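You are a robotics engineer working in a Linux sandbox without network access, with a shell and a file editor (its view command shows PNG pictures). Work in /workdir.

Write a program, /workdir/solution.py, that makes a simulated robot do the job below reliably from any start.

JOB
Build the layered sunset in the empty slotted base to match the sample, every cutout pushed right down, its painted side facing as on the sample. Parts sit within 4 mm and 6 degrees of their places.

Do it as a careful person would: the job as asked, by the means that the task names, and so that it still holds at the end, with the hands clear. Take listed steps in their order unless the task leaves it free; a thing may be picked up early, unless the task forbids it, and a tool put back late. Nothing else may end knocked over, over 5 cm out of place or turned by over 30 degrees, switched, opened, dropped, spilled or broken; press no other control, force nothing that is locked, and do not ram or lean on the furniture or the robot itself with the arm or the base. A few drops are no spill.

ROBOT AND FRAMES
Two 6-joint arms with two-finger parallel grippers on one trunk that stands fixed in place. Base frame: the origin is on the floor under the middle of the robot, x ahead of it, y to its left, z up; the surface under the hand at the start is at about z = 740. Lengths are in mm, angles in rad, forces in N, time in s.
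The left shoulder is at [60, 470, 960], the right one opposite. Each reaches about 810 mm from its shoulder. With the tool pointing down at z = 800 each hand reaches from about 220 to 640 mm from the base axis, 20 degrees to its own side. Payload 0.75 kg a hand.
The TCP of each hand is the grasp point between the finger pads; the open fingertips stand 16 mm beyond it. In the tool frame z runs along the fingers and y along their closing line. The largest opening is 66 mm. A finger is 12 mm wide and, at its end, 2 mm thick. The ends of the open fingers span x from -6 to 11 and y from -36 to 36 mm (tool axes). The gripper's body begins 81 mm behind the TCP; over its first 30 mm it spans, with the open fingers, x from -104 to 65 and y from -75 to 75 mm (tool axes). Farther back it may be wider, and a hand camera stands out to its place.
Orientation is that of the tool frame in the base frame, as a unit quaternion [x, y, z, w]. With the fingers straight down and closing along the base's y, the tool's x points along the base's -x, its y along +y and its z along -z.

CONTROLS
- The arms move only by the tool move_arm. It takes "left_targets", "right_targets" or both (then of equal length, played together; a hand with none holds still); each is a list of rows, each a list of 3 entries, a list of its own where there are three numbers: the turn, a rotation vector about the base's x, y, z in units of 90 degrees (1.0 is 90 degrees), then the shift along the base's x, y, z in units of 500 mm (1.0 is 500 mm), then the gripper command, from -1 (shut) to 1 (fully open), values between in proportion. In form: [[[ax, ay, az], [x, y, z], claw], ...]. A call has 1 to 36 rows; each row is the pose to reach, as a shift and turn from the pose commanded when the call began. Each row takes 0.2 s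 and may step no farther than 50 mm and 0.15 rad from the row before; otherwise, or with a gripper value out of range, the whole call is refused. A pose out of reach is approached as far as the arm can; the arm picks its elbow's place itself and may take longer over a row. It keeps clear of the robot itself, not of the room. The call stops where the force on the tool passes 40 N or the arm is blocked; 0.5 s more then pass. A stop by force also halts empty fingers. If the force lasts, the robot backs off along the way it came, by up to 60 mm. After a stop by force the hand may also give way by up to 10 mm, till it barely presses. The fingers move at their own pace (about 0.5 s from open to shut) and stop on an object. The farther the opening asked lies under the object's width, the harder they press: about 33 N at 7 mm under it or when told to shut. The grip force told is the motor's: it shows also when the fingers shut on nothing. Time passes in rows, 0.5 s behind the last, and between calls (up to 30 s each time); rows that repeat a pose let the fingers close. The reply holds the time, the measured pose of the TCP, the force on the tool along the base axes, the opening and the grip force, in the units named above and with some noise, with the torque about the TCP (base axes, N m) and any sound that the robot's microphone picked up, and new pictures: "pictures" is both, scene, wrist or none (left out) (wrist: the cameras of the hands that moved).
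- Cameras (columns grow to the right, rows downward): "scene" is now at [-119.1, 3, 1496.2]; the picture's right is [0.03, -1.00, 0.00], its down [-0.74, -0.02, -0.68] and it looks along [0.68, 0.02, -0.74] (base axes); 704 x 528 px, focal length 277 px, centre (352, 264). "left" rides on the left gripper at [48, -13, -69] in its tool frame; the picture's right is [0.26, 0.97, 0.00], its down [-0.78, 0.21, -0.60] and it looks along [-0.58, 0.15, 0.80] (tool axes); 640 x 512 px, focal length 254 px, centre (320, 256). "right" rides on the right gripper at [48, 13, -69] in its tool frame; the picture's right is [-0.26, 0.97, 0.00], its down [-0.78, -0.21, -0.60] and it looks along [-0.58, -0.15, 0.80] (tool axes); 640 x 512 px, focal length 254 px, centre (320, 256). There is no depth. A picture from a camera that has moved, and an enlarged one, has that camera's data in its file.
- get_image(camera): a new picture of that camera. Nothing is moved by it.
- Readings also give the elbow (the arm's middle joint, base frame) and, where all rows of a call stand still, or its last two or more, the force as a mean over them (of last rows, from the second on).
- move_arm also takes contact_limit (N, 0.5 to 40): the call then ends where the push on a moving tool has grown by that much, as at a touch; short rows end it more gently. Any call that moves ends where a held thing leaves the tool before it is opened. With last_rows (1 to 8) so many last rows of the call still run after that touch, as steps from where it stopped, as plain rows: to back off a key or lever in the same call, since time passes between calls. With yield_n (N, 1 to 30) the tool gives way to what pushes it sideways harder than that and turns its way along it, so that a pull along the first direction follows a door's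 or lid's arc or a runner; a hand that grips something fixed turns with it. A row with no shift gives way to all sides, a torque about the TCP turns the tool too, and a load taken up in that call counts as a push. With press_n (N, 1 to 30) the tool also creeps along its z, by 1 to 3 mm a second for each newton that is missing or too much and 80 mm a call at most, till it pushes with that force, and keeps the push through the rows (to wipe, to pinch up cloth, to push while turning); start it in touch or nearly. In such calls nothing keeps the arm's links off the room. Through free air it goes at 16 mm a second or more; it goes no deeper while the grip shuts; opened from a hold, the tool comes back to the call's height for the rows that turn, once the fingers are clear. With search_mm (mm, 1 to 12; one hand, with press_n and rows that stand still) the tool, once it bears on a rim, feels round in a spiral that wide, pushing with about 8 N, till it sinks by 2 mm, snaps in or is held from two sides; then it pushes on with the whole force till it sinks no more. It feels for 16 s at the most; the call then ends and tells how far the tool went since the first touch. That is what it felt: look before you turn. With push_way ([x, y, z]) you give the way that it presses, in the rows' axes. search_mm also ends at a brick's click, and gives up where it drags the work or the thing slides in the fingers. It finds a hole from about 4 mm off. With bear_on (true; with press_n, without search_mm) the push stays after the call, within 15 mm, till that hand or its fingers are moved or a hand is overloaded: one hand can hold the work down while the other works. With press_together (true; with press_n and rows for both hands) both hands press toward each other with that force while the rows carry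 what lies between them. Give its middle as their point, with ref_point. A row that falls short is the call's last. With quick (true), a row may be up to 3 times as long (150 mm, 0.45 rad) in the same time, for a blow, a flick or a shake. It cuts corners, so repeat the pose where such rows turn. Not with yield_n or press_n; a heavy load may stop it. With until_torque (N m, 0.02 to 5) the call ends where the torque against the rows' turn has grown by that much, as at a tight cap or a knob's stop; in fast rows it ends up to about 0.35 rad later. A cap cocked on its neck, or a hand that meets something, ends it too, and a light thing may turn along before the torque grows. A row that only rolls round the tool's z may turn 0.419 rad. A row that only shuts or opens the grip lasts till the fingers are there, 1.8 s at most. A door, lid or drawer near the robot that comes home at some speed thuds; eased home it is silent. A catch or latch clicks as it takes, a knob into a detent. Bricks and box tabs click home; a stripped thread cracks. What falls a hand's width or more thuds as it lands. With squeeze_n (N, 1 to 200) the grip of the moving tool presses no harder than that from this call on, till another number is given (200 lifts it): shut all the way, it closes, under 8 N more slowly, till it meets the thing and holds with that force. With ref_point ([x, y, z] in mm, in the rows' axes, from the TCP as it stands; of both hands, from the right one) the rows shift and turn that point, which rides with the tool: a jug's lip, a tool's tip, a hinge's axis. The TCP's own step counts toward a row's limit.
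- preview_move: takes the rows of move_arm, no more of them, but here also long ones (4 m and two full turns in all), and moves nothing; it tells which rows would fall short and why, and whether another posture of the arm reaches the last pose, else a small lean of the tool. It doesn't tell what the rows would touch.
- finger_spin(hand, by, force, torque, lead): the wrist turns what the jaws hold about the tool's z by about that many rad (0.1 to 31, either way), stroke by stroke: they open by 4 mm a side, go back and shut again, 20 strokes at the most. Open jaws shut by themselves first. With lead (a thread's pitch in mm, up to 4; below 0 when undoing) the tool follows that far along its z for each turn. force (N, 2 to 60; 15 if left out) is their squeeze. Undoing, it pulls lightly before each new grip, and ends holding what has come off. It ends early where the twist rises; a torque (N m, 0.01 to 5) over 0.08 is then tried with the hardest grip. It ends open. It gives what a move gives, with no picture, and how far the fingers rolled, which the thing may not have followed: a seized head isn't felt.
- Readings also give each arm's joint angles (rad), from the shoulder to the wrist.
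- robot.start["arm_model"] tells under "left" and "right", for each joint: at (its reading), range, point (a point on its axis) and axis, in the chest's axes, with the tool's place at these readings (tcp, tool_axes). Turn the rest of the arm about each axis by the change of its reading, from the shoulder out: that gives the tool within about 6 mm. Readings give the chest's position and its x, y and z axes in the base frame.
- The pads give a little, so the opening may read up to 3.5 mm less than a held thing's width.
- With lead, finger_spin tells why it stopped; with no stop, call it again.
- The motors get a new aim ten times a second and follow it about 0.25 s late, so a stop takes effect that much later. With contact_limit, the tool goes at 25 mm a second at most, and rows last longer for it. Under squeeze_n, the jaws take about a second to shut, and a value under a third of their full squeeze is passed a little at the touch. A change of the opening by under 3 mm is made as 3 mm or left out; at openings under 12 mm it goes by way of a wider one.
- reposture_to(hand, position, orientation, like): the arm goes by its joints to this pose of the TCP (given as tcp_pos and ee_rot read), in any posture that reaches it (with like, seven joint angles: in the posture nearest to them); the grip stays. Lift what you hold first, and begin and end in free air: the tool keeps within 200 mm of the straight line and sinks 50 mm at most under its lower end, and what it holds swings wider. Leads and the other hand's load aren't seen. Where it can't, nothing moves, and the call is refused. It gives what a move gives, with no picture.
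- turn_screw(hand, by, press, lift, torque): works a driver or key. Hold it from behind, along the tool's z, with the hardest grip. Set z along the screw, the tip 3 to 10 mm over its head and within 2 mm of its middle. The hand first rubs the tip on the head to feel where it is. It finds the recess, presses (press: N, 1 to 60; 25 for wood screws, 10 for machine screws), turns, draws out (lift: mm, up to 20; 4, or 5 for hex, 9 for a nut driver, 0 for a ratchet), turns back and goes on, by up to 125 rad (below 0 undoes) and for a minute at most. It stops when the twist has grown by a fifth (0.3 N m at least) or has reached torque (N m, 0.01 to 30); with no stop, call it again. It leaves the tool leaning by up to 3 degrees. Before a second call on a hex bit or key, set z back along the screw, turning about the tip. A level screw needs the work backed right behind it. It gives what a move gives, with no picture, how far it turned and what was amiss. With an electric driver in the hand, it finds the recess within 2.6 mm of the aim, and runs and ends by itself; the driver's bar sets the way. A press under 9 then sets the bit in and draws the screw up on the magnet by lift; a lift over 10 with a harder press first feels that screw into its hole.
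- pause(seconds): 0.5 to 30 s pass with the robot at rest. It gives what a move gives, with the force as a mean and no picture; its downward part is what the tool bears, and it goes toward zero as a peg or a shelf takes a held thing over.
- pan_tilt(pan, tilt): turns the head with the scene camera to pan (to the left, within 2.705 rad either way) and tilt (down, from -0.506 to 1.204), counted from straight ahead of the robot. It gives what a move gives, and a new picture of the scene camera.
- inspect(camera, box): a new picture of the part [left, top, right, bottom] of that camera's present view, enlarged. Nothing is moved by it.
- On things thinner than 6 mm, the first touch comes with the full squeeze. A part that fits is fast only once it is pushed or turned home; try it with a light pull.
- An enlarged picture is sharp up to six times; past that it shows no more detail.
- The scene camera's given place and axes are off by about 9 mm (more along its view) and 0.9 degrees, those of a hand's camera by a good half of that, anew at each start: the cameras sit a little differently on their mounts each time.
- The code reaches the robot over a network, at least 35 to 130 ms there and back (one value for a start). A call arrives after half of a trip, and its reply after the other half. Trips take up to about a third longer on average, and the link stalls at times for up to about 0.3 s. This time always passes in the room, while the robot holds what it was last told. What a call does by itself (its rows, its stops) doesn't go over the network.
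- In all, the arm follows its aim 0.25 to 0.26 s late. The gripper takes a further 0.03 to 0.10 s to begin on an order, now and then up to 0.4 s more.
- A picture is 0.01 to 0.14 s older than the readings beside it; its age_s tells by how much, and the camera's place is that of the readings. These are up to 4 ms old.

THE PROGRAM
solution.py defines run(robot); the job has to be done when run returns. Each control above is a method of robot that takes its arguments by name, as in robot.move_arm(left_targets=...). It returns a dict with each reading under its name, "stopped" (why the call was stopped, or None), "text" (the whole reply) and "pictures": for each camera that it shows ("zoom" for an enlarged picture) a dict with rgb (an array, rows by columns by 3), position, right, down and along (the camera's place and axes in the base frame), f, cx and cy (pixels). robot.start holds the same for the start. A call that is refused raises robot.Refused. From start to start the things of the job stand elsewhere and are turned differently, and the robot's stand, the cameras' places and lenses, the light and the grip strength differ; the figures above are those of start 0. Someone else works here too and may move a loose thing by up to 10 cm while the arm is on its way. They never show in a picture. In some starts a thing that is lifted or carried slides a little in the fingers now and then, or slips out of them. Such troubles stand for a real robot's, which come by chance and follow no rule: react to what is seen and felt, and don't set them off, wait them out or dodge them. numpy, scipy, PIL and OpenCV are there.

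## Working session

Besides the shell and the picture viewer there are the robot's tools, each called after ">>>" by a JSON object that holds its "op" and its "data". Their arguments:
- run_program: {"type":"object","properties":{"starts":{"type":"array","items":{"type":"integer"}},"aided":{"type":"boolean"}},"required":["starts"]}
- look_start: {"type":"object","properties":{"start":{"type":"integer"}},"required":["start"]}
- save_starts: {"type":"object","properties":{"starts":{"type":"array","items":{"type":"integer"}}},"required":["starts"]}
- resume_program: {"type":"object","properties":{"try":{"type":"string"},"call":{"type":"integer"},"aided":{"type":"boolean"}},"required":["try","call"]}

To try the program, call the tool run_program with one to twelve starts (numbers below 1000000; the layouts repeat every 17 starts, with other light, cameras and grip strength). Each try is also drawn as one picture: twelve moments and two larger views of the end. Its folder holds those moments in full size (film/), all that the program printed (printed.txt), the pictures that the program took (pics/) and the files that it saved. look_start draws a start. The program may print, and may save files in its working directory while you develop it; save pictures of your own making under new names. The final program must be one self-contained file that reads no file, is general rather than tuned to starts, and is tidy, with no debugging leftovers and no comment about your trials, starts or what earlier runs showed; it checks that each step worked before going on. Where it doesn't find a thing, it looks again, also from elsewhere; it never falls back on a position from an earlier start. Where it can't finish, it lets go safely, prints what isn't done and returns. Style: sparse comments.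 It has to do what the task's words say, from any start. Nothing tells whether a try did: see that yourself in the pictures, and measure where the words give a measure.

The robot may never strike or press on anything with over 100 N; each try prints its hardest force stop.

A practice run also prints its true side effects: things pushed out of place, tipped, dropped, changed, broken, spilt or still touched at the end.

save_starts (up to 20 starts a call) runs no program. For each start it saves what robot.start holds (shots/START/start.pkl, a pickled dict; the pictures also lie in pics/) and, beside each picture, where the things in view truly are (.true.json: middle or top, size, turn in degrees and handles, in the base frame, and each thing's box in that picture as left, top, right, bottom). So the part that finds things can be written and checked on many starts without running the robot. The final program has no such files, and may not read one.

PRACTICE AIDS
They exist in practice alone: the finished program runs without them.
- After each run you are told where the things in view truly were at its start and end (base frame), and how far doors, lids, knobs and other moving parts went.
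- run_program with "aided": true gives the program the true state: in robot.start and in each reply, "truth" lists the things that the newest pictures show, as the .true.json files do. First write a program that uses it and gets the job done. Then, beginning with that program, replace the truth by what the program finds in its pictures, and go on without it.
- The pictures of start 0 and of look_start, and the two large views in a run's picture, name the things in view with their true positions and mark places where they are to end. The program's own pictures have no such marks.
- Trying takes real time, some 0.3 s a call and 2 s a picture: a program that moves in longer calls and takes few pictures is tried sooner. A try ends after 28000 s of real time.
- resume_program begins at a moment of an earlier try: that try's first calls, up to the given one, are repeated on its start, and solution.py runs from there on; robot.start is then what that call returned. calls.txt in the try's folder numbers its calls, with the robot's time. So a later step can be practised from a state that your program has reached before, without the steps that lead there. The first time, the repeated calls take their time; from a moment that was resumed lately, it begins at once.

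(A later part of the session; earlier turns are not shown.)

>>> {"op": "run_program", "data": {"starts": [12,13,14,15,16,17,18,34,1000,54321], "aided": true}}

```text
start 12: the program ran to its end; ended at 5 s after 5 calls; force stops 0; side effects: none; picture: runs/005_start12/film.png
truly, at the start (base frame, mm): slotted base middle [345.0, 44.0, 752.0], turned -170.0 degrees; sky panel middle [363.0, 348.0, 828.0], turned -73.0 degrees; lighthouse cutout middle [282.0, 423.0, 793.0], turned -73.0 degrees; cloud cutout middle [307.0, 341.0, 804.0], turned -73.0 degrees; tall pine cutout middle [335.0, 250.0, 791.0], turned -73.0 degrees; hill cutout middle [242.0, 368.0, 773.0], turned -73.0 degrees; short pine cutout middle [281.0, 239.0, 779.0], turned -73.0 degrees; mountain cutout middle [476.0, -299.0, 788.0], turned -106.0 degrees; sun cutout middle [449.0, -197.0, 804.0], turned -106.0 degrees; sailboat cutout middle [424.0, -283.0, 788.0], turned -106.0 degrees; cloud cutout middle [399.0, -370.0, 804.0], turned -106.0 degrees; wave cutout middle [371.0, -268.0, 763.0], turned -106.0 degrees; drying block middle [310.0, 332.0, 750.0], turned -73.0 degrees; drying block middle [424.0, -283.0, 750.0], turned -106.0 degrees; glued sunset sample middle [631.0, 139.0, 862.0], turned -102.0 degrees
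truly, at the end (base frame, mm): slotted base middle [345.0, 44.0, 752.0], turned -170.0 degrees; sky panel middle [363.0, 348.0, 828.0], turned -73.0 degrees; lighthouse cutout middle [282.0, 423.0, 793.0], turned -73.0 degrees; cloud cutout middle [307.0, 341.0, 804.0], turned -73.0 degrees; tall pine cutout middle [335.0, 250.0, 791.0], turned -73.0 degrees; hill cutout middle [242.0, 368.0, 773.0], turned -73.0 degrees; short pine cutout middle [281.0, 239.0, 779.0], turned -73.0 degrees; mountain cutout middle [476.0, -299.0, 788.0], turned -106.0 degrees; sun cutout middle [449.0, -197.0, 804.0], turned -106.0 degrees; sailboat cutout middle [424.0, -283.0, 788.0], turned -106.0 degrees; cloud cutout middle [399.0, -370.0, 804.0], turned -106.0 degrees; wave cutout middle [371.0, -268.0, 763.0], turned -106.0 degrees; drying block middle [310.0, 332.0, 750.0], turned -73.0 degrees
[{'name': 'slotted base', 'centre': [345.0, 44.0, 752.0], 'size': [260.0, 146.0, 24.0], 'yaw': -170.0, 'tilt': 0, 'foot_top_z': [740.0, 764.0]}, {'name': 'sky panel', 'centre': [363.0, 348.0, 828.0], 'size': [240.0, 6.0, 164.0], 'yaw': -73.0, 'tilt': 0, 'foot_top_z': [746.0, 910.0]}, {'name': 'lighthouse cutout', 'centre': [282.0, 423.0, 793.0], 'size': [44.0, 6.0, 95.0], 'yaw': -73.0, 'tilt': 0, 'foot_top_z': [746.0, 841.0]}, {'name': 'cloud cutout', 'centre': [307.0, 341.0, 804.0], 'size': [52.0, 6.0, 116.0], 'yaw': -73.0, 'tilt': 0, 'foot_top_z': [746.0, 862.0]}, {'name': 'tall pine cutout', 'centre': [335.0, 250.0, 791.0], 'size': [44.0, 6.0, 90.0], 'yaw': -73.0, 'tilt': 0, 'foot_top_z': [746.0, 836.0]}, {'name': 'hill cutout', 'centre': [242.0, 368.0, 773.0], 'size': [108.0, 6.0, 54.0], 'yaw': -73.0, 'tilt': 0, 'foot_top_z': [746.0, 800.0]}, {'name': 'short pine cutout', 'centre':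 [281.0, 239.0, 779.0], 'size': [34.0, 6.0, 66.0], 'yaw': -73.0, 'tilt': 0, 'foot_top_z': [746.0, 812.0]}, {'name': 'mountain cutout', 'centre': [476.0, -299.0, 788.0], 'size': [236.0, 6.0, 84.0], 'yaw': -106.0, 'tilt': 0, 'foot_top_z': [746.0, 830.0]}, {'name': 'sun cutout', 'centre': [449.0, -197.0, 804.0], 'size': [54.0, 6.0, 117.0], 'yaw': -106.0, 'tilt': 0, 'foot_top_z': [746.0, 863.0]}, {'name': 'sailboat cutout', 'centre': [424.0, -283.0, 788.0], 'size': [50.0, 6.0, 84.0], 'yaw': -106.0, 'tilt': 0, 'foot_top_z': [746.0, 830.0]}, {'name': 'cloud cutout', 'centre': [399.0, -370.0, 804.0], 'size': [52.0, 6.0, 116.0], 'yaw': -106.0, 'tilt': 0, 'foot_top_z': [746.0, 862.0]}, {'name': 'wave cutout', 'centre': [371.0, -268.0, 763.0], 'size': [136.0, 6.0, 35.0], 'yaw': -106.0, 'tilt': 0, 'foot_top_z': [746.0, 781.0]}, {'name': 'drying block', 'centre': [310.0, 332.0, 750.0], 'size': [260.0, 150.0, 20.0], 'yaw': -73.0, 'tilt': 0, 'foot_top_z': [740.0, 760.0]}]

start 13: the program ran to its end; ended at 5 s after 5 calls; force stops 0; side effects: none; picture: runs/005_start13/film.png
truly, at the start (base frame, mm): slotted base middle [430.0, 125.0, 752.0], turned 176.0 degrees; sky panel middle [441.0, 447.0, 828.0], turned -64.0 degrees; lighthouse cutout middle [349.0, 508.0, 793.0], turned -64.0 degrees; cloud cutout middle [387.0, 432.0, 804.0], turned -64.0 degrees; tall pine cutout middle [429.0, 347.0, 791.0], turned -64.0 degrees; hill cutout middle [318.0, 448.0, 773.0], turned -64.0 degrees; short pine cutout middle [377.0, 327.0, 779.0], turned -64.0 degrees; mountain cutout middle [443.0, -106.0, 788.0], turned -66.0 degrees; sun cutout middle [357.0, -46.0, 804.0], turned -66.0 degrees; sailboat cutout middle [393.0, -128.0, 788.0], turned -66.0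 degrees; cloud cutout middle [429.0, -210.0, 804.0], turned -66.0 degrees; wave cutout middle [343.0, -150.0, 763.0], turned -66.0 degrees; drying block middle [393.0, -128.0, 750.0], turned -66.0 degrees; drying block middle [391.0, 423.0, 750.0], turned -64.0 degrees; glued sunset sample middle [736.0, 80.0, 862.0], turned -81.0 degrees
truly, at the end (base frame, mm): slotted base middle [430.0, 125.0, 752.0], turned 176.0 degrees; sky panel middle [441.0, 447.0, 828.0], turned -64.0 degrees; lighthouse cutout middle [349.0, 508.0, 793.0], turned -64.0 degrees; cloud cutout middle [387.0, 432.0, 804.0], turned -64.0 degrees; tall pine cutout middle [429.0, 347.0, 791.0], turned -64.0 degrees; hill cutout middle [318.0, 448.0, 773.0], turned -64.0 degrees; short pine cutout middle [377.0, 327.0, 779.0], turned -64.0 degrees; mountain cutout middle [443.0, -106.0, 788.0], turned -66.0 degrees; sun cutout middle [357.0, -46.0, 804.0], turned -66.0 degrees; sailboat cutout middle [393.0, -128.0, 788.0], turned -66.0 degrees; cloud cutout middle [429.0, -210.0, 804.0], turned -66.0 degrees; wave cutout middle [343.0, -150.0, 763.0], turned -66.0 degrees; drying block middle [391.0, 423.0, 750.0], turned -64.0 degrees
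[{'name': 'slotted base', 'centre': [430.0, 125.0, 752.0], 'size': [260.0, 146.0, 24.0], 'yaw': 176.0, 'tilt': 0, 'foot_top_z': [740.0, 764.0]}, {'name': 'sky panel', 'centre': [441.0, 447.0, 828.0], 'size': [240.0, 6.0, 164.0], 'yaw': -64.0, 'tilt': 0, 'foot_top_z': [746.0, 910.0]}, {'name': 'lighthouse cutout', 'centre': [349.0, 508.0, 793.0], 'size': [44.0, 6.0, 95.0], 'yaw': -64.0, 'tilt': 0, 'foot_top_z': [746.0, 841.0]}, {'name': 'cloud cutout', 'centre': [387.0, 432.0, 804.0], 'size': [52.0, 6.0, 116.0], 'yaw': -64.0, 'tilt': 0, 'foot_top_z': [746.0, 862.0]}, {'name': 'tall pine cutout', 'centre': [429.0, 347.0, 791.0], 'size': [44.0, 6.0, 90.0], 'yaw': -64.0, 'tilt': 0, 'foot_top_z': [746.0, 836.0]}, {'name': 'hill cutout', 'centre': [318.0, 448.0, 773.0], 'size': [108.0, 6.0, 54.0], 'yaw': -64.0, 'tilt': 0, 'foot_top_z': [746.0, 800.0]}, {'name': 'short pine cutout', 'centre': [377.0, 327.0, 779.0], 'size': [34.0, 6.0, 66.0], 'yaw': -64.0, 'tilt': 0, 'foot_top_z': [746.0, 812.0]}, {'name': 'mountain cutout', 'centre': [443.0, -106.0, 788.0], 'size': [236.0, 6.0, 84.0], 'yaw': -66.0, 'tilt': 0, 'foot_top_z': [746.0, 830.0]}, {'name': 'sun cutout', 'centre': [357.0, -46.0, 804.0], 'size': [54.0, 6.0, 117.0], 'yaw': -66.0, 'tilt': 0, 'foot_top_z': [746.0, 863.0]}, {'name': 'sailboat cutout', 'centre': [393.0, -128.0, 788.0], 'size': [50.0, 6.0, 84.0], 'yaw': -66.0, 'tilt': 0, 'foot_top_z': [746.0, 830.0]}, {'name': 'cloud cutout', 'centre': [429.0, -210.0, 804.0], 'size': [52.0, 6.0, 116.0], 'yaw': -66.0, 'tilt': 0, 'foot_top_z': [746.0, 862.0]}, {'name': 'wave cutout', 'centre': [343.0, -150.0, 763.0], 'size': [136.0, 6.0, 35.0], 'yaw': -66.0, 'tilt': 0, 'foot_top_z': [746.0, 781.0]}, {'name': 'drying block', 'centre': [391.0, 423.0, 750.0], 'size': [260.0, 150.0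, 20.0], 'yaw': -64.0, 'tilt': 0, 'foot_top_z': [740.0, 760.0]}]

start 14: the program ran to its end; ended at 5 s after 5 calls; force stops 0; side effects: none; picture: runs/005_start14/film.png
truly, at the start (base frame, mm): slotted base middle [497.0, 16.0, 752.0], turned 175.0 degrees; sky panel middle [478.0, 305.0, 828.0], turned -94.0 degrees; lighthouse cutout middle [430.0, 404.0, 793.0], turned -94.0 degrees; cloud cutout middle [424.0, 319.0, 804.0], turned -94.0 degrees; tall pine cutout middle [417.0, 224.0, 791.0], turned -94.0 degrees; hill cutout middle [372.0, 368.0, 773.0], turned -94.0 degrees; short pine cutout middle [363.0, 233.0, 779.0], turned -94.0 degrees; mountain cutout middle [671.0, -330.0, 788.0], turned -94.0 degrees; sun cutout middle [622.0, -237.0, 804.0], turned -94.0 degrees; sailboat cutout middle [616.0, -327.0, 788.0], turned -94.0 degrees; cloud cutout middle [611.0, -417.0, 804.0], turned -94.0 degrees; wave cutout middle [561.0, -324.0, 763.0], turned -94.0 degrees; drying block middle [423.0, 309.0, 750.0], turned -94.0 degrees
truly, at the end (base frame, mm): slotted base middle [497.0, 16.0, 752.0], turned 175.0 degrees; sky panel middle [478.0, 305.0, 828.0], turned -94.0 degrees; lighthouse cutout middle [430.0, 404.0, 793.0], turned -94.0 degrees; cloud cutout middle [424.0, 319.0, 804.0], turned -94.0 degrees; tall pine cutout middle [417.0, 224.0, 791.0], turned -94.0 degrees; hill cutout middle [372.0, 368.0, 773.0], turned -94.0 degrees; short pine cutout middle [363.0, 233.0, 779.0], turned -94.0 degrees; mountain cutout middle [671.0, -330.0, 788.0], turned -94.0 degrees; sun cutout middle [622.0, -237.0, 804.0], turned -94.0 degrees; sailboat cutout middle [616.0, -327.0, 788.0], turned -94.0 degrees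; cloud cutout middle [611.0, -417.0, 804.0], turned -94.0 degrees; wave cutout middle [561.0, -324.0, 763.0], turned -94.0 degrees; drying block middle [423.0, 309.0, 750.0], turned -94.0 degrees
[{'name': 'slotted base', 'centre': [497.0, 16.0, 752.0], 'size': [260.0, 146.0, 24.0], 'yaw': 175.0, 'tilt': 0, 'foot_top_z': [740.0, 764.0]}, {'name': 'sky panel', 'centre': [478.0, 305.0, 828.0], 'size': [240.0, 6.0, 164.0], 'yaw': -94.0, 'tilt': 0, 'foot_top_z': [746.0, 910.0]}, {'name': 'lighthouse cutout', 'centre': [430.0, 404.0, 793.0], 'size': [44.0, 6.0, 95.0], 'yaw': -94.0, 'tilt': 0, 'foot_top_z': [746.0, 841.0]}, {'name': 'cloud cutout', 'centre': [424.0, 319.0, 804.0], 'size': [52.0, 6.0, 116.0], 'yaw': -94.0, 'tilt': 0, 'foot_top_z': [746.0, 862.0]}, {'name': 'tall pine cutout', 'centre': [417.0, 224.0, 791.0], 'size': [44.0, 6.0, 90.0], 'yaw': -94.0, 'tilt': 0, 'foot_top_z': [746.0, 836.0]}, {'name': 'hill cutout', 'centre': [372.0, 368.0, 773.0], 'size': [108.0, 6.0, 54.0], 'yaw': -94.0, 'tilt': 0, 'foot_top_z': [746.0, 800.0]}, {'name': 'short pine cutout', 'centre': [363.0, 233.0, 779.0], 'size': [34.0, 6.0, 66.0], 'yaw': -94.0, 'tilt': 0, 'foot_top_z': [746.0, 812.0]}, {'name': 'mountain cutout', 'centre': [671.0, -330.0, 788.0], 'size': [236.0, 6.0, 84.0], 'yaw': -94.0, 'tilt': 0, 'foot_top_z': [746.0, 830.0]}, {'name': 'sun cutout', 'centre': [622.0, -237.0, 804.0], 'size': [54.0, 6.0, 117.0], 'yaw': -94.0, 'tilt': 0, 'foot_top_z': [746.0, 863.0]}, {'name': 'sailboat cutout', 'centre': [616.0, -327.0, 788.0], 'size': [50.0, 6.0, 84.0], 'yaw': -94.0, 'tilt': 0, 'foot_top_z': [746.0, 830.0]}, {'name': 'cloud cutout', 'centre': [611.0, -417.0, 804.0], 'size': [52.0, 6.0, 116.0], 'yaw': -94.0, 'tilt': 0, 'foot_top_z': [746.0, 862.0]}, {'name': 'wave cutout', 'centre':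 [561.0, -324.0, 763.0], 'size': [136.0, 6.0, 35.0], 'yaw': -94.0, 'tilt': 0, 'foot_top_z': [746.0, 781.0]}, {'name': 'drying block', 'centre': [423.0, 309.0, 750.0], 'size': [260.0, 150.0, 20.0], 'yaw': -94.0, 'tilt': 0, 'foot_top_z': [740.0, 760.0]}]

start 15: the program ran to its end; ended at 5 s after 5 calls; force stops 0; side effects: none; picture: runs/005_start15/film.png
truly, at the start (base frame, mm): slotted base middle [442.0, 127.0, 752.0], turned -57.0 degrees; sky panel middle [486.0, 445.0, 828.0], turned -92.0 degrees; lighthouse cutout middle [435.0, 542.0, 793.0], turned -92.0 degrees; cloud cutout middle [431.0, 457.0, 804.0], turned -92.0 degrees; tall pine cutout middle [427.0, 362.0, 791.0], turned -92.0 degrees; hill cutout middle [378.0, 504.0, 773.0], turned -92.0 degrees; short pine cutout middle [373.0, 369.0, 779.0], turned -92.0 degrees; mountain cutout middle [346.0, -211.0, 788.0], turned -80.0 degrees; sun cutout middle [276.0, -132.0, 804.0], turned -80.0 degrees; sailboat cutout middle [292.0, -220.0, 788.0], turned -80.0 degrees; cloud cutout middle [307.0, -309.0, 804.0], turned -80.0 degrees; wave cutout middle [238.0, -230.0, 763.0], turned -80.0 degrees; drying block middle [431.0, 447.0, 750.0], turned -92.0 degrees; drying block middle [292.0, -220.0, 750.0], turned -80.0 degrees; glued sunset sample middle [699.0, 54.0, 862.0], turned -84.0 degrees
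truly, at the end (base frame, mm): slotted base middle [442.0, 127.0, 752.0], turned -57.0 degrees; sky panel middle [486.0, 445.0, 828.0], turned -92.0 degrees; lighthouse cutout middle [435.0, 542.0, 793.0], turned -92.0 degrees; cloud cutout middle [431.0, 457.0, 804.0], turned -92.0 degrees; tall pine cutout middle [427.0, 362.0, 791.0], turned -92.0 degrees; hill cutout middle [378.0, 504.0, 773.0], turned -92.0 degrees; short pine cutout middle [373.0, 369.0, 779.0], turned -92.0 degrees; mountain cutout middle [346.0, -211.0, 788.0], turned -80.0 degrees; sun cutout middle [276.0, -132.0, 804.0], turned -80.0 degrees; sailboat cutout middle [292.0, -220.0, 788.0], turned -80.0 degrees; cloud cutout middle [307.0, -309.0, 804.0], turned -80.0 degrees; wave cutout middle [238.0, -230.0, 763.0], turned -80.0 degrees; drying block middle [431.0, 447.0, 750.0], turned -92.0 degrees
[{'name': 'slotted base', 'centre': [442.0, 127.0, 752.0], 'size': [260.0, 146.0, 24.0], 'yaw': -57.0, 'tilt': 0, 'foot_top_z': [740.0, 764.0]}, {'name': 'sky panel', 'centre': [486.0, 445.0, 828.0], 'size': [240.0, 6.0, 164.0], 'yaw': -92.0, 'tilt': 0, 'foot_top_z': [746.0, 910.0]}, {'name': 'lighthouse cutout', 'centre': [435.0, 542.0, 793.0], 'size': [44.0, 6.0, 95.0], 'yaw': -92.0, 'tilt': 0, 'foot_top_z': [746.0, 841.0]}, {'name': 'cloud cutout', 'centre': [431.0, 457.0, 804.0], 'size': [52.0, 6.0, 116.0], 'yaw': -92.0, 'tilt': 0, 'foot_top_z': [746.0, 862.0]}, {'name': 'tall pine cutout', 'centre': [427.0, 362.0, 791.0], 'size': [44.0, 6.0, 90.0], 'yaw': -92.0, 'tilt': 0, 'foot_top_z': [746.0, 836.0]}, {'name': 'hill cutout', 'centre': [378.0, 504.0, 773.0], 'size': [108.0, 6.0, 54.0], 'yaw': -92.0, 'tilt': 0, 'foot_top_z': [746.0, 800.0]}, {'name': 'short pine cutout', 'centre': [373.0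, 369.0, 779.0], 'size': [34.0, 6.0, 66.0], 'yaw': -92.0, 'tilt': 0, 'foot_top_z': [746.0, 812.0]}, {'name': 'mountain cutout', 'centre': [346.0, -211.0, 788.0], 'size': [236.0, 6.0, 84.0], 'yaw': -80.0, 'tilt': 0, 'foot_top_z': [746.0, 830.0]}, {'name': 'sun cutout', 'centre': [276.0, -132.0, 804.0], 'size': [54.0, 6.0, 117.0], 'yaw': -80.0, 'tilt': 0, 'foot_top_z': [746.0, 863.0]}, {'name': 'sailboat cutout', 'centre': [292.0, -220.0, 788.0], 'size': [50.0, 6.0, 84.0], 'yaw': -80.0, 'tilt': 0, 'foot_top_z': [746.0, 830.0]}, {'name': 'cloud cutout', 'centre': [307.0, -309.0, 804.0], 'size': [52.0, 6.0, 116.0], 'yaw': -80.0, 'tilt': 0, 'foot_top_z': [746.0, 862.0]}, {'name': 'wave cutout', 'centre': [238.0, -230.0, 763.0], 'size': [136.0, 6.0, 35.0], 'yaw': -80.0, 'tilt': 0, 'foot_top_z': [746.0, 781.0]}, {'name': 'drying block', 'centre': [431.0, 447.0, 750.0], 'size': [260.0, 150.0, 20.0], 'yaw': -92.0, 'tilt': 0, 'foot_top_z': [740.0, 760.0]}]

start 16: the program ran to its end; ended at 5 s after 6 calls; force stops 0; side effects: none; picture: runs/005_start16/film.png
truly, at the start (base frame, mm): slotted base middle [352.0, -26.0, 752.0], turned -154.0 degrees; sky panel middle [460.0, 293.0, 828.0], turned -90.0 degrees; lighthouse cutout middle [405.0, 388.0, 793.0], turned -90.0 degrees; cloud cutout middle [405.0, 303.0, 804.0], turned -90.0 degrees; tall pine cutout middle [406.0, 208.0, 791.0], turned -90.0 degrees; hill cutout middle [350.0, 348.0, 773.0], turned -90.0 degrees; short pine cutout middle [351.0, 213.0, 779.0], turned -90.0 degrees; mountain cutout middle [383.0, -305.0, 788.0], turned -66.0 degrees; sun cutout middle [297.0, -245.0, 804.0], turned -66.0 degrees; sailboat cutout middle [333.0, -327.0, 788.0], turned -66.0 degrees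; cloud cutout middle [369.0, -410.0, 804.0], turned -66.0 degrees; wave cutout middle [283.0, -349.0, 763.0], turned -66.0 degrees; drying block middle [405.0, 293.0, 750.0], turned -90.0 degrees; drying block middle [333.0, -327.0, 750.0], turned -66.0 degrees
truly, at the end (base frame, mm): slotted base middle [352.0, -26.0, 752.0], turned -154.0 degrees; sky panel middle [460.0, 293.0, 828.0], turned -90.0 degrees; lighthouse cutout middle [405.0, 388.0, 793.0], turned -90.0 degrees; cloud cutout middle [405.0, 303.0, 804.0], turned -90.0 degrees; tall pine cutout middle [406.0, 208.0, 791.0], turned -90.0 degrees; hill cutout middle [350.0, 348.0, 773.0], turned -90.0 degrees; short pine cutout middle [351.0, 213.0, 779.0], turned -90.0 degrees; mountain cutout middle [383.0, -305.0, 788.0], turned -66.0 degrees; sun cutout middle [297.0, -245.0, 804.0], turned -66.0 degrees; sailboat cutout middle [333.0, -327.0, 788.0], turned -66.0 degrees; cloud cutout middle [369.0, -410.0, 804.0], turned -66.0 degrees; wave cutout middle [283.0, -349.0, 763.0], turned -66.0 degrees; drying block middle [333.0, -327.0, 750.0], turned -66.0 degrees; drying block middle [405.0, 293.0, 750.0], turned -90.0 degrees
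[{'name': 'slotted base', 'centre': [352.0, -26.0, 752.0], 'size': [260.0, 146.0, 24.0], 'yaw': -154.0, 'tilt': 0, 'foot_top_z': [740.0, 764.0]}, {'name': 'sky panel', 'centre': [460.0, 293.0, 828.0], 'size': [240.0, 6.0, 164.0], 'yaw': -90.0, 'tilt': 0, 'foot_top_z': [746.0, 910.0]}, {'name': 'lighthouse cutout', 'centre': [405.0, 388.0, 793.0], 'size': [44.0, 6.0, 95.0], 'yaw': -90.0, 'tilt': 0, 'foot_top_z': [746.0, 841.0]}, {'name': 'cloud cutout', 'centre': [405.0, 303.0, 804.0], 'size': [52.0, 6.0, 116.0], 'yaw': -90.0, 'tilt': 0, 'foot_top_z': [746.0, 862.0]}, {'name': 'tall pine cutout', 'centre': [406.0, 208.0, 791.0], 'size': [44.0, 6.0, 90.0], 'yaw': -90.0, 'tilt': 0, 'foot_top_z': [746.0, 836.0]}, {'name': 'hill cutout', 'centre': [350.0, 348.0, 773.0], 'size': [108.0, 6.0, 54.0], 'yaw': -90.0, 'tilt': 0, 'foot_top_z': [746.0, 800.0]}, {'name': 'short pine cutout', 'centre': [351.0, 213.0, 779.0], 'size': [34.0, 6.0, 66.0], 'yaw': -90.0, 'tilt': 0, 'foot_top_z': [746.0, 812.0]}, {'name': 'mountain cutout', 'centre': [383.0, -305.0, 788.0], 'size': [236.0, 6.0, 84.0], 'yaw': -66.0, 'tilt': 0, 'foot_top_z': [746.0, 830.0]}, {'name': 'sun cutout', 'centre': [297.0, -245.0, 804.0], 'size': [54.0, 6.0, 117.0], 'yaw': -66.0, 'tilt': 0, 'foot_top_z': [746.0, 863.0]}, {'name': 'sailboat cutout', 'centre': [333.0, -327.0, 788.0], 'size': [50.0, 6.0, 84.0], 'yaw': -66.0, 'tilt': 0, 'foot_top_z': [746.0, 830.0]}, {'name': 'cloud cutout', 'centre': [369.0, -410.0, 804.0], 'size': [52.0, 6.0, 116.0], 'yaw': -66.0, 'tilt': 0, 'foot_top_z': [746.0, 862.0]}, {'name': 'wave cutout', 'centre': [283.0, -349.0, 763.0], 'size': [136.0, 6.0, 35.0], 'yaw': -66.0, 'tilt': 0, 'foot_top_z': [746.0, 781.0]}, {'name': 'drying block', 'centre': [333.0, -327.0, 750.0], 'size': [260.0, 150.0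, 20.0], 'yaw': -66.0, 'tilt': 0, 'foot_top_z': [740.0, 760.0]}, {'name': 'drying block', 'centre': [405.0, 293.0, 750.0], 'size': [260.0, 150.0, 20.0], 'yaw': -90.0, 'tilt': 0, 'foot_top_z': [740.0, 760.0]}]

start 17: the program ran to its end; ended at 5 s after 4 calls; force stops 0; side effects: none; picture: runs/005_start17/film.png
truly, at the start (base frame, mm): slotted base middle [442.0, -63.0, 752.0], turned -15.0 degrees; sky panel middle [484.0, 275.0, 828.0], turned -96.0 degrees; lighthouse cutout middle [439.0, 375.0, 793.0], turned -96.0 degrees; cloud cutout middle [430.0, 291.0, 804.0], turned -96.0 degrees; tall pine cutout middle [420.0, 196.0, 791.0], turned -96.0 degrees; hill cutout middle [380.0, 341.0, 773.0], turned -96.0 degrees; short pine cutout middle [366.0, 207.0, 779.0], turned -96.0 degrees; mountain cutout middle [550.0, -345.0, 788.0], turned -87.0 degrees; sun cutout middle [490.0, -258.0, 804.0], turned -87.0 degrees; sailboat cutout middle [495.0, -348.0, 788.0], turned -87.0 degrees; cloud cutout middle [499.0, -437.0, 804.0], turned -87.0 degrees; wave cutout middle [440.0, -350.0, 763.0], turned -87.0 degrees; drying block middle [495.0, -348.0, 750.0], turned -87.0 degrees; drying block middle [429.0, 281.0, 750.0], turned -96.0 degrees
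truly, at the end (base frame, mm): slotted base middle [442.0, -63.0, 752.0], turned -15.0 degrees; sky panel middle [484.0, 275.0, 828.0], turned -96.0 degrees; lighthouse cutout middle [439.0, 375.0, 793.0], turned -96.0 degrees; cloud cutout middle [430.0, 291.0, 804.0], turned -96.0 degrees; tall pine cutout middle [420.0, 196.0, 791.0], turned -96.0 degrees; hill cutout middle [380.0, 341.0, 773.0], turned -96.0 degrees; short pine cutout middle [366.0, 207.0, 779.0], turned -96.0 degrees; mountain cutout middle [550.0, -345.0, 788.0], turned -87.0 degrees; sun cutout middle [490.0, -258.0, 804.0], turned -87.0 degrees; sailboat cutout middle [495.0, -348.0, 788.0], turned -87.0 degrees; cloud cutout middle [499.0, -437.0, 804.0], turned -87.0 degrees; wave cutout middle [440.0, -350.0, 763.0], turned -87.0 degrees
[{'name': 'slotted base', 'centre': [442.0, -63.0, 752.0], 'size': [260.0, 146.0, 24.0], 'yaw': -15.0, 'tilt': 0, 'foot_top_z': [740.0, 764.0]}, {'name': 'sky panel', 'centre': [484.0, 275.0, 828.0], 'size': [240.0, 6.0, 164.0], 'yaw': -96.0, 'tilt': 0, 'foot_top_z': [746.0, 910.0]}, {'name': 'lighthouse cutout', 'centre': [439.0, 375.0, 793.0], 'size': [44.0, 6.0, 95.0], 'yaw': -96.0, 'tilt': 0, 'foot_top_z': [746.0, 841.0]}, {'name': 'cloud cutout', 'centre': [430.0, 291.0, 804.0], 'size': [52.0, 6.0, 116.0], 'yaw': -96.0, 'tilt': 0, 'foot_top_z': [746.0, 862.0]}, {'name': 'tall pine cutout', 'centre': [420.0, 196.0, 791.0], 'size': [44.0, 6.0, 90.0], 'yaw': -96.0, 'tilt': 0, 'foot_top_z': [746.0, 836.0]}, {'name': 'hill cutout', 'centre': [380.0, 341.0, 773.0], 'size': [108.0, 6.0, 54.0], 'yaw': -96.0, 'tilt': 0, 'foot_top_z': [746.0, 800.0]}, {'name': 'short pine cutout', 'centre': [366.0, 207.0, 779.0], 'size': [34.0, 6.0, 66.0], 'yaw': -96.0, 'tilt':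 0, 'foot_top_z': [746.0, 812.0]}, {'name': 'mountain cutout', 'centre': [550.0, -345.0, 788.0], 'size': [236.0, 6.0, 84.0], 'yaw': -87.0, 'tilt': 0, 'foot_top_z': [746.0, 830.0]}, {'name': 'sun cutout', 'centre': [490.0, -258.0, 804.0], 'size': [54.0, 6.0, 117.0], 'yaw': -87.0, 'tilt': 0, 'foot_top_z': [746.0, 863.0]}, {'name': 'sailboat cutout', 'centre': [495.0, -348.0, 788.0], 'size': [50.0, 6.0, 84.0], 'yaw': -87.0, 'tilt': 0, 'foot_top_z': [746.0, 830.0]}, {'name': 'cloud cutout', 'centre': [499.0, -437.0, 804.0], 'size': [52.0, 6.0, 116.0], 'yaw': -87.0, 'tilt': 0, 'foot_top_z': [746.0, 862.0]}, {'name': 'wave cutout', 'centre': [440.0, -350.0, 763.0], 'size': [136.0, 6.0, 35.0], 'yaw': -87.0, 'tilt': 0, 'foot_top_z': [746.0, 781.0]}]

start 18: the program ran to its end; ended at 5 s after 5 calls; force stops 0; side effects: none; picture: runs/005_start18/film.png
truly, at the start (base frame, mm): slotted base middle [420.0, 88.0, 752.0], turned -95.0 degrees; sky panel middle [520.0, 398.0, 828.0], turned -94.0 degrees; lighthouse cutout middle [471.0, 496.0, 793.0], turned -94.0 degrees; cloud cutout middle [465.0, 411.0, 804.0], turned -94.0 degrees; tall pine cutout middle [459.0, 317.0, 791.0], turned -94.0 degrees; hill cutout middle [414.0, 460.0, 773.0], turned -94.0 degrees; short pine cutout middle [405.0, 325.0, 779.0], turned -94.0 degrees; mountain cutout middle [526.0, -243.0, 788.0], turned -108.0 degrees; sun cutout middle [501.0, -141.0, 804.0], turned -108.0 degrees; sailboat cutout middle [473.0, -227.0, 788.0], turned -108.0 degrees; cloud cutout middle [446.0, -312.0, 804.0], turned -108.0 degrees; wave cutout middle [421.0, -210.0, 763.0], turned -108.0 degrees; drying block middle [465.0, 401.0, 750.0], turned -94.0 degrees; drying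 block middle [473.0, -227.0, 750.0], turned -108.0 degrees; glued sunset sample middle [710.0, 12.0, 862.0], turned -80.0 degrees
truly, at the end (base frame, mm): slotted base middle [420.0, 88.0, 752.0], turned -95.0 degrees; sky panel middle [520.0, 398.0, 828.0], turned -94.0 degrees; lighthouse cutout middle [471.0, 496.0, 793.0], turned -94.0 degrees; cloud cutout middle [465.0, 411.0, 804.0], turned -94.0 degrees; tall pine cutout middle [459.0, 317.0, 791.0], turned -94.0 degrees; hill cutout middle [414.0, 460.0, 773.0], turned -94.0 degrees; short pine cutout middle [405.0, 325.0, 779.0], turned -94.0 degrees; mountain cutout middle [526.0, -243.0, 788.0], turned -108.0 degrees; sun cutout middle [501.0, -141.0, 804.0], turned -108.0 degrees; sailboat cutout middle [473.0, -227.0, 788.0], turned -108.0 degrees; cloud cutout middle [446.0, -312.0, 804.0], turned -108.0 degrees; wave cutout middle [421.0, -210.0, 763.0], turned -108.0 degrees; drying block middle [465.0, 401.0, 750.0], turned -94.0 degrees
[{'name': 'slotted base', 'centre': [420.0, 88.0, 752.0], 'size': [260.0, 146.0, 24.0], 'yaw': -95.0, 'tilt': 0, 'foot_top_z': [740.0, 764.0]}, {'name': 'sky panel', 'centre': [520.0, 398.0, 828.0], 'size': [240.0, 6.0, 164.0], 'yaw': -94.0, 'tilt': 0, 'foot_top_z': [746.0, 910.0]}, {'name': 'lighthouse cutout', 'centre': [471.0, 496.0, 793.0], 'size': [44.0, 6.0, 95.0], 'yaw': -94.0, 'tilt': 0, 'foot_top_z': [746.0, 841.0]}, {'name': 'cloud cutout', 'centre': [465.0, 411.0, 804.0], 'size': [52.0, 6.0, 116.0], 'yaw': -94.0, 'tilt': 0, 'foot_top_z': [746.0, 862.0]}, {'name': 'tall pine cutout', 'centre': [459.0, 317.0, 791.0], 'size': [44.0, 6.0, 90.0], 'yaw': -94.0, 'tilt': 0, 'foot_top_z': [746.0, 836.0]}, {'name': 'hill cutout', 'centre': [414.0, 460.0, 773.0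], 'size': [108.0, 6.0, 54.0], 'yaw': -94.0, 'tilt': 0, 'foot_top_z': [746.0, 800.0]}, {'name': 'short pine cutout', 'centre': [405.0, 325.0, 779.0], 'size': [34.0, 6.0, 66.0], 'yaw': -94.0, 'tilt': 0, 'foot_top_z': [746.0, 812.0]}, {'name': 'mountain cutout', 'centre': [526.0, -243.0, 788.0], 'size': [236.0, 6.0, 84.0], 'yaw': -108.0, 'tilt': 0, 'foot_top_z': [746.0, 830.0]}, {'name': 'sun cutout', 'centre': [501.0, -141.0, 804.0], 'size': [54.0, 6.0, 117.0], 'yaw': -108.0, 'tilt': 0, 'foot_top_z': [746.0, 863.0]}, {'name': 'sailboat cutout', 'centre': [473.0, -227.0, 788.0], 'size': [50.0, 6.0, 84.0], 'yaw': -108.0, 'tilt': 0, 'foot_top_z': [746.0, 830.0]}, {'name': 'cloud cutout', 'centre': [446.0, -312.0, 804.0], 'size': [52.0, 6.0, 116.0], 'yaw': -108.0, 'tilt': 0, 'foot_top_z': [746.0, 862.0]}, {'name': 'wave cutout', 'centre': [421.0, -210.0, 763.0], 'size': [136.0, 6.0, 35.0], 'yaw': -108.0, 'tilt': 0, 'foot_top_z': [746.0, 781.0]}, {'name': 'drying block', 'centre': [465.0, 401.0, 750.0], 'size': [260.0, 150.0, 20.0], 'yaw': -94.0, 'tilt': 0, 'foot_top_z': [740.0, 760.0]}]

start 34: the program ran to its end; ended at 5 s after 4 calls; force stops 0; side effects: none; picture: runs/005_start34/film.png
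truly, at the start (base frame, mm): slotted base middle [442.0, -63.0, 752.0], turned -15.0 degrees; sky panel middle [484.0, 275.0, 828.0], turned -96.0 degrees; lighthouse cutout middle [439.0, 375.0, 793.0], turned -96.0 degrees; cloud cutout middle [430.0, 291.0, 804.0], turned -96.0 degrees; tall pine cutout middle [420.0, 196.0, 791.0], turned -96.0 degrees; hill cutout middle [380.0, 341.0, 773.0], turned -96.0 degrees; short pine cutout middle [366.0, 207.0, 779.0], turned -96.0 degrees; mountain cutout middle [550.0, -345.0, 788.0], turned -87.0 degrees; sun cutout middle [490.0, -258.0, 804.0], turned -87.0 degrees; sailboat cutout middle [495.0, -348.0, 788.0], turned -87.0 degrees; cloud cutout middle [499.0, -437.0, 804.0], turned -87.0 degrees; wave cutout middle [440.0, -350.0, 763.0], turned -87.0 degrees; drying block middle [429.0, 281.0, 750.0], turned -96.0 degrees; glued sunset sample middle [743.0, 52.0, 862.0], turned -78.0 degrees
truly, at the end (base frame, mm): slotted base middle [442.0, -63.0, 752.0], turned -15.0 degrees; sky panel middle [484.0, 275.0, 828.0], turned -96.0 degrees; lighthouse cutout middle [439.0, 375.0, 793.0], turned -96.0 degrees; cloud cutout middle [430.0, 291.0, 804.0], turned -96.0 degrees; tall pine cutout middle [420.0, 196.0, 791.0], turned -96.0 degrees; hill cutout middle [380.0, 341.0, 773.0], turned -96.0 degrees; short pine cutout middle [366.0, 207.0, 779.0], turned -96.0 degrees; mountain cutout middle [550.0, -345.0, 788.0], turned -87.0 degrees; sun cutout middle [490.0, -258.0, 804.0], turned -87.0 degrees; sailboat cutout middle [495.0, -348.0, 788.0], turned -87.0 degrees; cloud cutout middle [499.0, -437.0, 804.0], turned -87.0 degrees; wave cutout middle [440.0, -350.0, 763.0], turned -87.0 degrees
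[{'name': 'slotted base', 'centre': [442.0, -63.0, 752.0], 'size': [260.0, 146.0, 24.0], 'yaw': -15.0, 'tilt': 0, 'foot_top_z': [740.0, 764.0]}, {'name': 'sky panel', 'centre': [484.0, 275.0, 828.0], 'size': [240.0, 6.0, 164.0], 'yaw': -96.0, 'tilt': 0, 'foot_top_z': [746.0, 910.0]}, {'name': 'lighthouse cutout', 'centre': [439.0, 375.0, 793.0], 'size': [44.0, 6.0, 95.0], 'yaw': -96.0, 'tilt': 0, 'foot_top_z': [746.0, 841.0]}, {'name': 'cloud cutout', 'centre': [430.0, 291.0, 804.0], 'size': [52.0, 6.0, 116.0], 'yaw': -96.0, 'tilt': 0, 'foot_top_z': [746.0, 862.0]}, {'name': 'tall pine cutout', 'centre': [420.0, 196.0, 791.0], 'size': [44.0, 6.0, 90.0], 'yaw': -96.0, 'tilt': 0, 'foot_top_z': [746.0, 836.0]}, {'name': 'hill cutout', 'centre': [380.0, 341.0, 773.0], 'size': [108.0, 6.0, 54.0], 'yaw': -96.0, 'tilt': 0, 'foot_top_z': [746.0, 800.0]}, {'name': 'short pine cutout', 'centre': [366.0, 207.0, 779.0], 'size': [34.0, 6.0, 66.0], 'yaw': -96.0, 'tilt': 0, 'foot_top_z': [746.0, 812.0]}, {'name': 'mountain cutout', 'centre': [550.0, -345.0, 788.0], 'size': [236.0, 6.0, 84.0], 'yaw': -87.0, 'tilt': 0, 'foot_top_z': [746.0, 830.0]}, {'name': 'sun cutout', 'centre': [490.0, -258.0, 804.0], 'size': [54.0, 6.0, 117.0], 'yaw': -87.0, 'tilt': 0, 'foot_top_z': [746.0, 863.0]}, {'name': 'sailboat cutout', 'centre': [495.0, -348.0, 788.0], 'size': [50.0, 6.0, 84.0], 'yaw': -87.0, 'tilt': 0, 'foot_top_z': [746.0, 830.0]}, {'name': 'cloud cutout', 'centre': [499.0, -437.0, 804.0], 'size': [52.0, 6.0, 116.0], 'yaw': -87.0, 'tilt': 0, 'foot_top_z': [746.0, 862.0]}, {'name': 'wave cutout', 'centre': [440.0, -350.0, 763.0], 'size': [136.0, 6.0, 35.0], 'yaw': -87.0, 'tilt': 0, 'foot_top_z': [746.0, 781.0]}]

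start 1000: the program ran to its end; ended at 5 s after 5 calls; force stops 0; side effects: none; picture: runs/005_start1000/film.png
truly, at the start (base frame, mm): slotted base middle [497.0, 16.0, 752.0], turned 175.0 degrees; sky panel middle [478.0, 305.0, 828.0], turned -94.0 degrees; lighthouse cutout middle [430.0, 404.0, 793.0], turned -94.0 degrees; cloud cutout middle [424.0, 319.0, 804.0], turned -94.0 degrees; tall pine cutout middle [417.0, 224.0, 791.0], turned -94.0 degrees; hill cutout middle [373.0, 368.0, 773.0], turned -94.0 degrees; short pine cutout middle [363.0, 233.0, 779.0], turned -94.0 degrees; mountain cutout middle [671.0, -331.0, 788.0], turned -94.0 degrees; sun cutout middle [622.0, -237.0, 804.0], turned -94.0 degrees; sailboat cutout middle [616.0, -327.0, 788.0], turned -94.0 degrees; cloud cutout middle [611.0, -417.0, 804.0], turned -94.0 degrees; wave cutout middle [561.0, -324.0, 763.0], turned -94.0 degrees; drying block middle [423.0, 309.0, 750.0], turned -94.0 degrees; drying block middle [616.0, -327.0, 750.0], turned -94.0 degrees
truly, at the end (base frame, mm): slotted base middle [497.0, 16.0, 752.0], turned 175.0 degrees; sky panel middle [478.0, 305.0, 828.0], turned -94.0 degrees; lighthouse cutout middle [430.0, 404.0, 793.0], turned -94.0 degrees; cloud cutout middle [424.0, 319.0, 804.0], turned -94.0 degrees; tall pine cutout middle [417.0, 224.0, 791.0], turned -94.0 degrees; hill cutout middle [373.0, 368.0, 773.0], turned -94.0 degrees; short pine cutout middle [363.0, 233.0, 779.0], turned -94.0 degrees; mountain cutout middle [671.0, -331.0, 788.0], turned -94.0 degrees; sun cutout middle [622.0, -237.0, 804.0], turned -94.0 degrees; sailboat cutout middle [616.0, -327.0, 788.0], turned -94.0 degrees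; cloud cutout middle [611.0, -417.0, 804.0], turned -94.0 degrees; wave cutout middle [561.0, -324.0, 763.0], turned -94.0 degrees; drying block middle [423.0, 309.0, 750.0], turned -94.0 degrees
[{'name': 'slotted base', 'centre': [497.0, 16.0, 752.0], 'size': [260.0, 146.0, 24.0], 'yaw': 175.0, 'tilt': 0, 'foot_top_z': [740.0, 764.0]}, {'name': 'sky panel', 'centre': [478.0, 305.0, 828.0], 'size': [240.0, 6.0, 164.0], 'yaw': -94.0, 'tilt': 0, 'foot_top_z': [746.0, 910.0]}, {'name': 'lighthouse cutout', 'centre': [430.0, 404.0, 793.0], 'size': [44.0, 6.0, 95.0], 'yaw': -94.0, 'tilt': 0, 'foot_top_z': [746.0, 841.0]}, {'name': 'cloud cutout', 'centre': [424.0, 319.0, 804.0], 'size': [52.0, 6.0, 116.0], 'yaw': -94.0, 'tilt': 0, 'foot_top_z': [746.0, 862.0]}, {'name': 'tall pine cutout', 'centre': [417.0, 224.0, 791.0], 'size': [44.0, 6.0, 90.0], 'yaw': -94.0, 'tilt': 0, 'foot_top_z': [746.0, 836.0]}, {'name': 'hill cutout', 'centre': [373.0, 368.0, 773.0], 'size': [108.0, 6.0, 54.0], 'yaw': -94.0, 'tilt': 0, 'foot_top_z': [746.0, 800.0]}, {'name': 'short pine cutout', 'centre': [363.0, 233.0, 779.0], 'size': [34.0, 6.0, 66.0], 'yaw': -94.0, 'tilt': 0, 'foot_top_z': [746.0, 812.0]}, {'name': 'mountain cutout', 'centre': [671.0, -331.0, 788.0], 'size': [236.0, 6.0, 84.0], 'yaw': -94.0, 'tilt': 0, 'foot_top_z': [746.0, 830.0]}, {'name': 'sun cutout', 'centre': [622.0, -237.0, 804.0], 'size': [54.0, 6.0, 117.0], 'yaw': -94.0, 'tilt': 0, 'foot_top_z': [746.0, 863.0]}, {'name': 'sailboat cutout', 'centre': [616.0, -327.0, 788.0], 'size': [50.0, 6.0, 84.0], 'yaw': -94.0, 'tilt': 0, 'foot_top_z': [746.0, 830.0]}, {'name': 'cloud cutout', 'centre': [611.0, -417.0, 804.0], 'size': [52.0, 6.0, 116.0], 'yaw': -94.0, 'tilt': 0, 'foot_top_z': [746.0, 862.0]}, {'name': 'wave cutout', 'centre':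 [561.0, -324.0, 763.0], 'size': [136.0, 6.0, 35.0], 'yaw': -94.0, 'tilt': 0, 'foot_top_z': [746.0, 781.0]}, {'name': 'drying block', 'centre': [423.0, 309.0, 750.0], 'size': [260.0, 150.0, 20.0], 'yaw': -94.0, 'tilt': 0, 'foot_top_z': [740.0, 760.0]}]

start 54321: the program ran to its end; ended at 5 s after 4 calls; force stops 0; side effects: none; picture: runs/005_start54321/film.png
truly, at the start (base frame, mm): slotted base middle [455.0, 82.0, 752.0], turned -5.0 degrees; sky panel middle [587.0, 320.0, 828.0], turned -95.0 degrees; lighthouse cutout middle [540.0, 419.0, 793.0], turned -95.0 degrees; cloud cutout middle [533.0, 335.0, 804.0], turned -95.0 degrees; tall pine cutout middle [524.0, 240.0, 791.0], turned -95.0 degrees; hill cutout middle [482.0, 384.0, 773.0], turned -95.0 degrees; short pine cutout middle [470.0, 250.0, 779.0], turned -95.0 degrees; mountain cutout middle [459.0, -192.0, 788.0], turned -94.0 degrees; sun cutout middle [410.0, -98.0, 804.0], turned -94.0 degrees; sailboat cutout middle [404.0, -188.0, 788.0], turned -94.0 degrees; cloud cutout middle [398.0, -278.0, 804.0], turned -94.0 degrees; wave cutout middle [349.0, -185.0, 763.0], turned -94.0 degrees; drying block middle [404.0, -188.0, 750.0], turned -94.0 degrees; drying block middle [532.0, 325.0, 750.0], turned -95.0 degrees
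truly, at the end (base frame, mm): slotted base middle [455.0, 82.0, 752.0], turned -5.0 degrees; sky panel middle [587.0, 320.0, 828.0], turned -95.0 degrees; lighthouse cutout middle [540.0, 419.0, 793.0], turned -95.0 degrees; cloud cutout middle [533.0, 335.0, 804.0], turned -95.0 degrees; tall pine cutout middle [524.0, 240.0, 791.0], turned -95.0 degrees; hill cutout middle [482.0, 384.0, 773.0], turned -95.0 degrees; short pine cutout middle [470.0, 250.0, 779.0], turned -95.0 degrees; mountain cutout middle [459.0, -192.0, 788.0], turned -94.0 degrees; sun cutout middle [410.0, -98.0, 804.0], turned -94.0 degrees; sailboat cutout middle [404.0, -188.0, 788.0], turned -94.0 degrees; cloud cutout middle [398.0, -278.0, 804.0], turned -94.0 degrees; wave cutout middle [349.0, -185.0, 763.0], turned -94.0 degrees
[{'name': 'slotted base', 'centre': [455.0, 82.0, 752.0], 'size': [260.0, 146.0, 24.0], 'yaw': -5.0, 'tilt': 0, 'foot_top_z': [740.0, 764.0]}, {'name': 'sky panel', 'centre': [587.0, 320.0, 828.0], 'size': [240.0, 6.0, 164.0], 'yaw': -95.0, 'tilt': 0, 'foot_top_z': [746.0, 910.0]}, {'name': 'lighthouse cutout', 'centre': [540.0, 419.0, 793.0], 'size': [44.0, 6.0, 95.0], 'yaw': -95.0, 'tilt': 0, 'foot_top_z': [746.0, 841.0]}, {'name': 'cloud cutout', 'centre': [533.0, 335.0, 804.0], 'size': [52.0, 6.0, 116.0], 'yaw': -95.0, 'tilt': 0, 'foot_top_z': [746.0, 862.0]}, {'name': 'tall pine cutout', 'centre': [524.0, 240.0, 791.0], 'size': [44.0, 6.0, 90.0], 'yaw': -95.0, 'tilt': 0, 'foot_top_z': [746.0, 836.0]}, {'name': 'hill cutout', 'centre': [482.0, 384.0, 773.0], 'size': [108.0, 6.0, 54.0], 'yaw': -95.0, 'tilt': 0, 'foot_top_z': [746.0, 800.0]}, {'name': 'short pine cutout', 'centre': [470.0, 250.0, 779.0], 'size': [34.0, 6.0, 66.0], 'yaw': -95.0, 'tilt': 0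, 'foot_top_z': [746.0, 812.0]}, {'name': 'mountain cutout', 'centre': [459.0, -192.0, 788.0], 'size': [236.0, 6.0, 84.0], 'yaw': -94.0, 'tilt': 0, 'foot_top_z': [746.0, 830.0]}, {'name': 'sun cutout', 'centre': [410.0, -98.0, 804.0], 'size': [54.0, 6.0, 117.0], 'yaw': -94.0, 'tilt': 0, 'foot_top_z': [746.0, 863.0]}, {'name': 'sailboat cutout', 'centre': [404.0, -188.0, 788.0], 'size': [50.0, 6.0, 84.0], 'yaw': -94.0, 'tilt': 0, 'foot_top_z': [746.0, 830.0]}, {'name': 'cloud cutout', 'centre': [398.0, -278.0, 804.0], 'size': [52.0, 6.0, 116.0], 'yaw': -94.0, 'tilt': 0, 'foot_top_z': [746.0, 862.0]}, {'name': 'wave cutout', 'centre': [349.0, -185.0, 763.0], 'size': [136.0, 6.0, 35.0], 'yaw': -94.0, 'tilt': 0, 'foot_top_z': [746.0, 781.0]}]
```

```bash
cd /workdir; python3 -c "
import glob,cv2,numpy as np
ims=[]
for d in sorted(glob.glob('runs/00[45]_start*'),key=lambda s:int(s.split('start')[1])):
    f=sorted(glob.glob(d+'/pics/*zoom.png'))[-1]
    im=cv2.resize(cv2.imread(f),None,fx=.45,fy=.45,interpolation=cv2.INTER_AREA)
    cv2.putText(im,d.split('start')[1],(5,20),0,.7,(0,255,255),2)
    ims.append(im)
ims=ims[:20]
cv2.imwrite('pics/samples.png',np.vstack([np.hstack(ims[i:i+5]) for i in range(0,20,5)]))
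"; ls runs/004_start7/pics
```

```text
000_left.json
000_left.png
000_right.json
000_right.png
000_scene.json
000_scene.png
002_scene.json
002_scene.png
003_zoom.json
003_zoom.png
004_zoom.json
004_zoom.png
005_zoom.json
005_zoom.png
006_zoom.json
006_zoom.png
```

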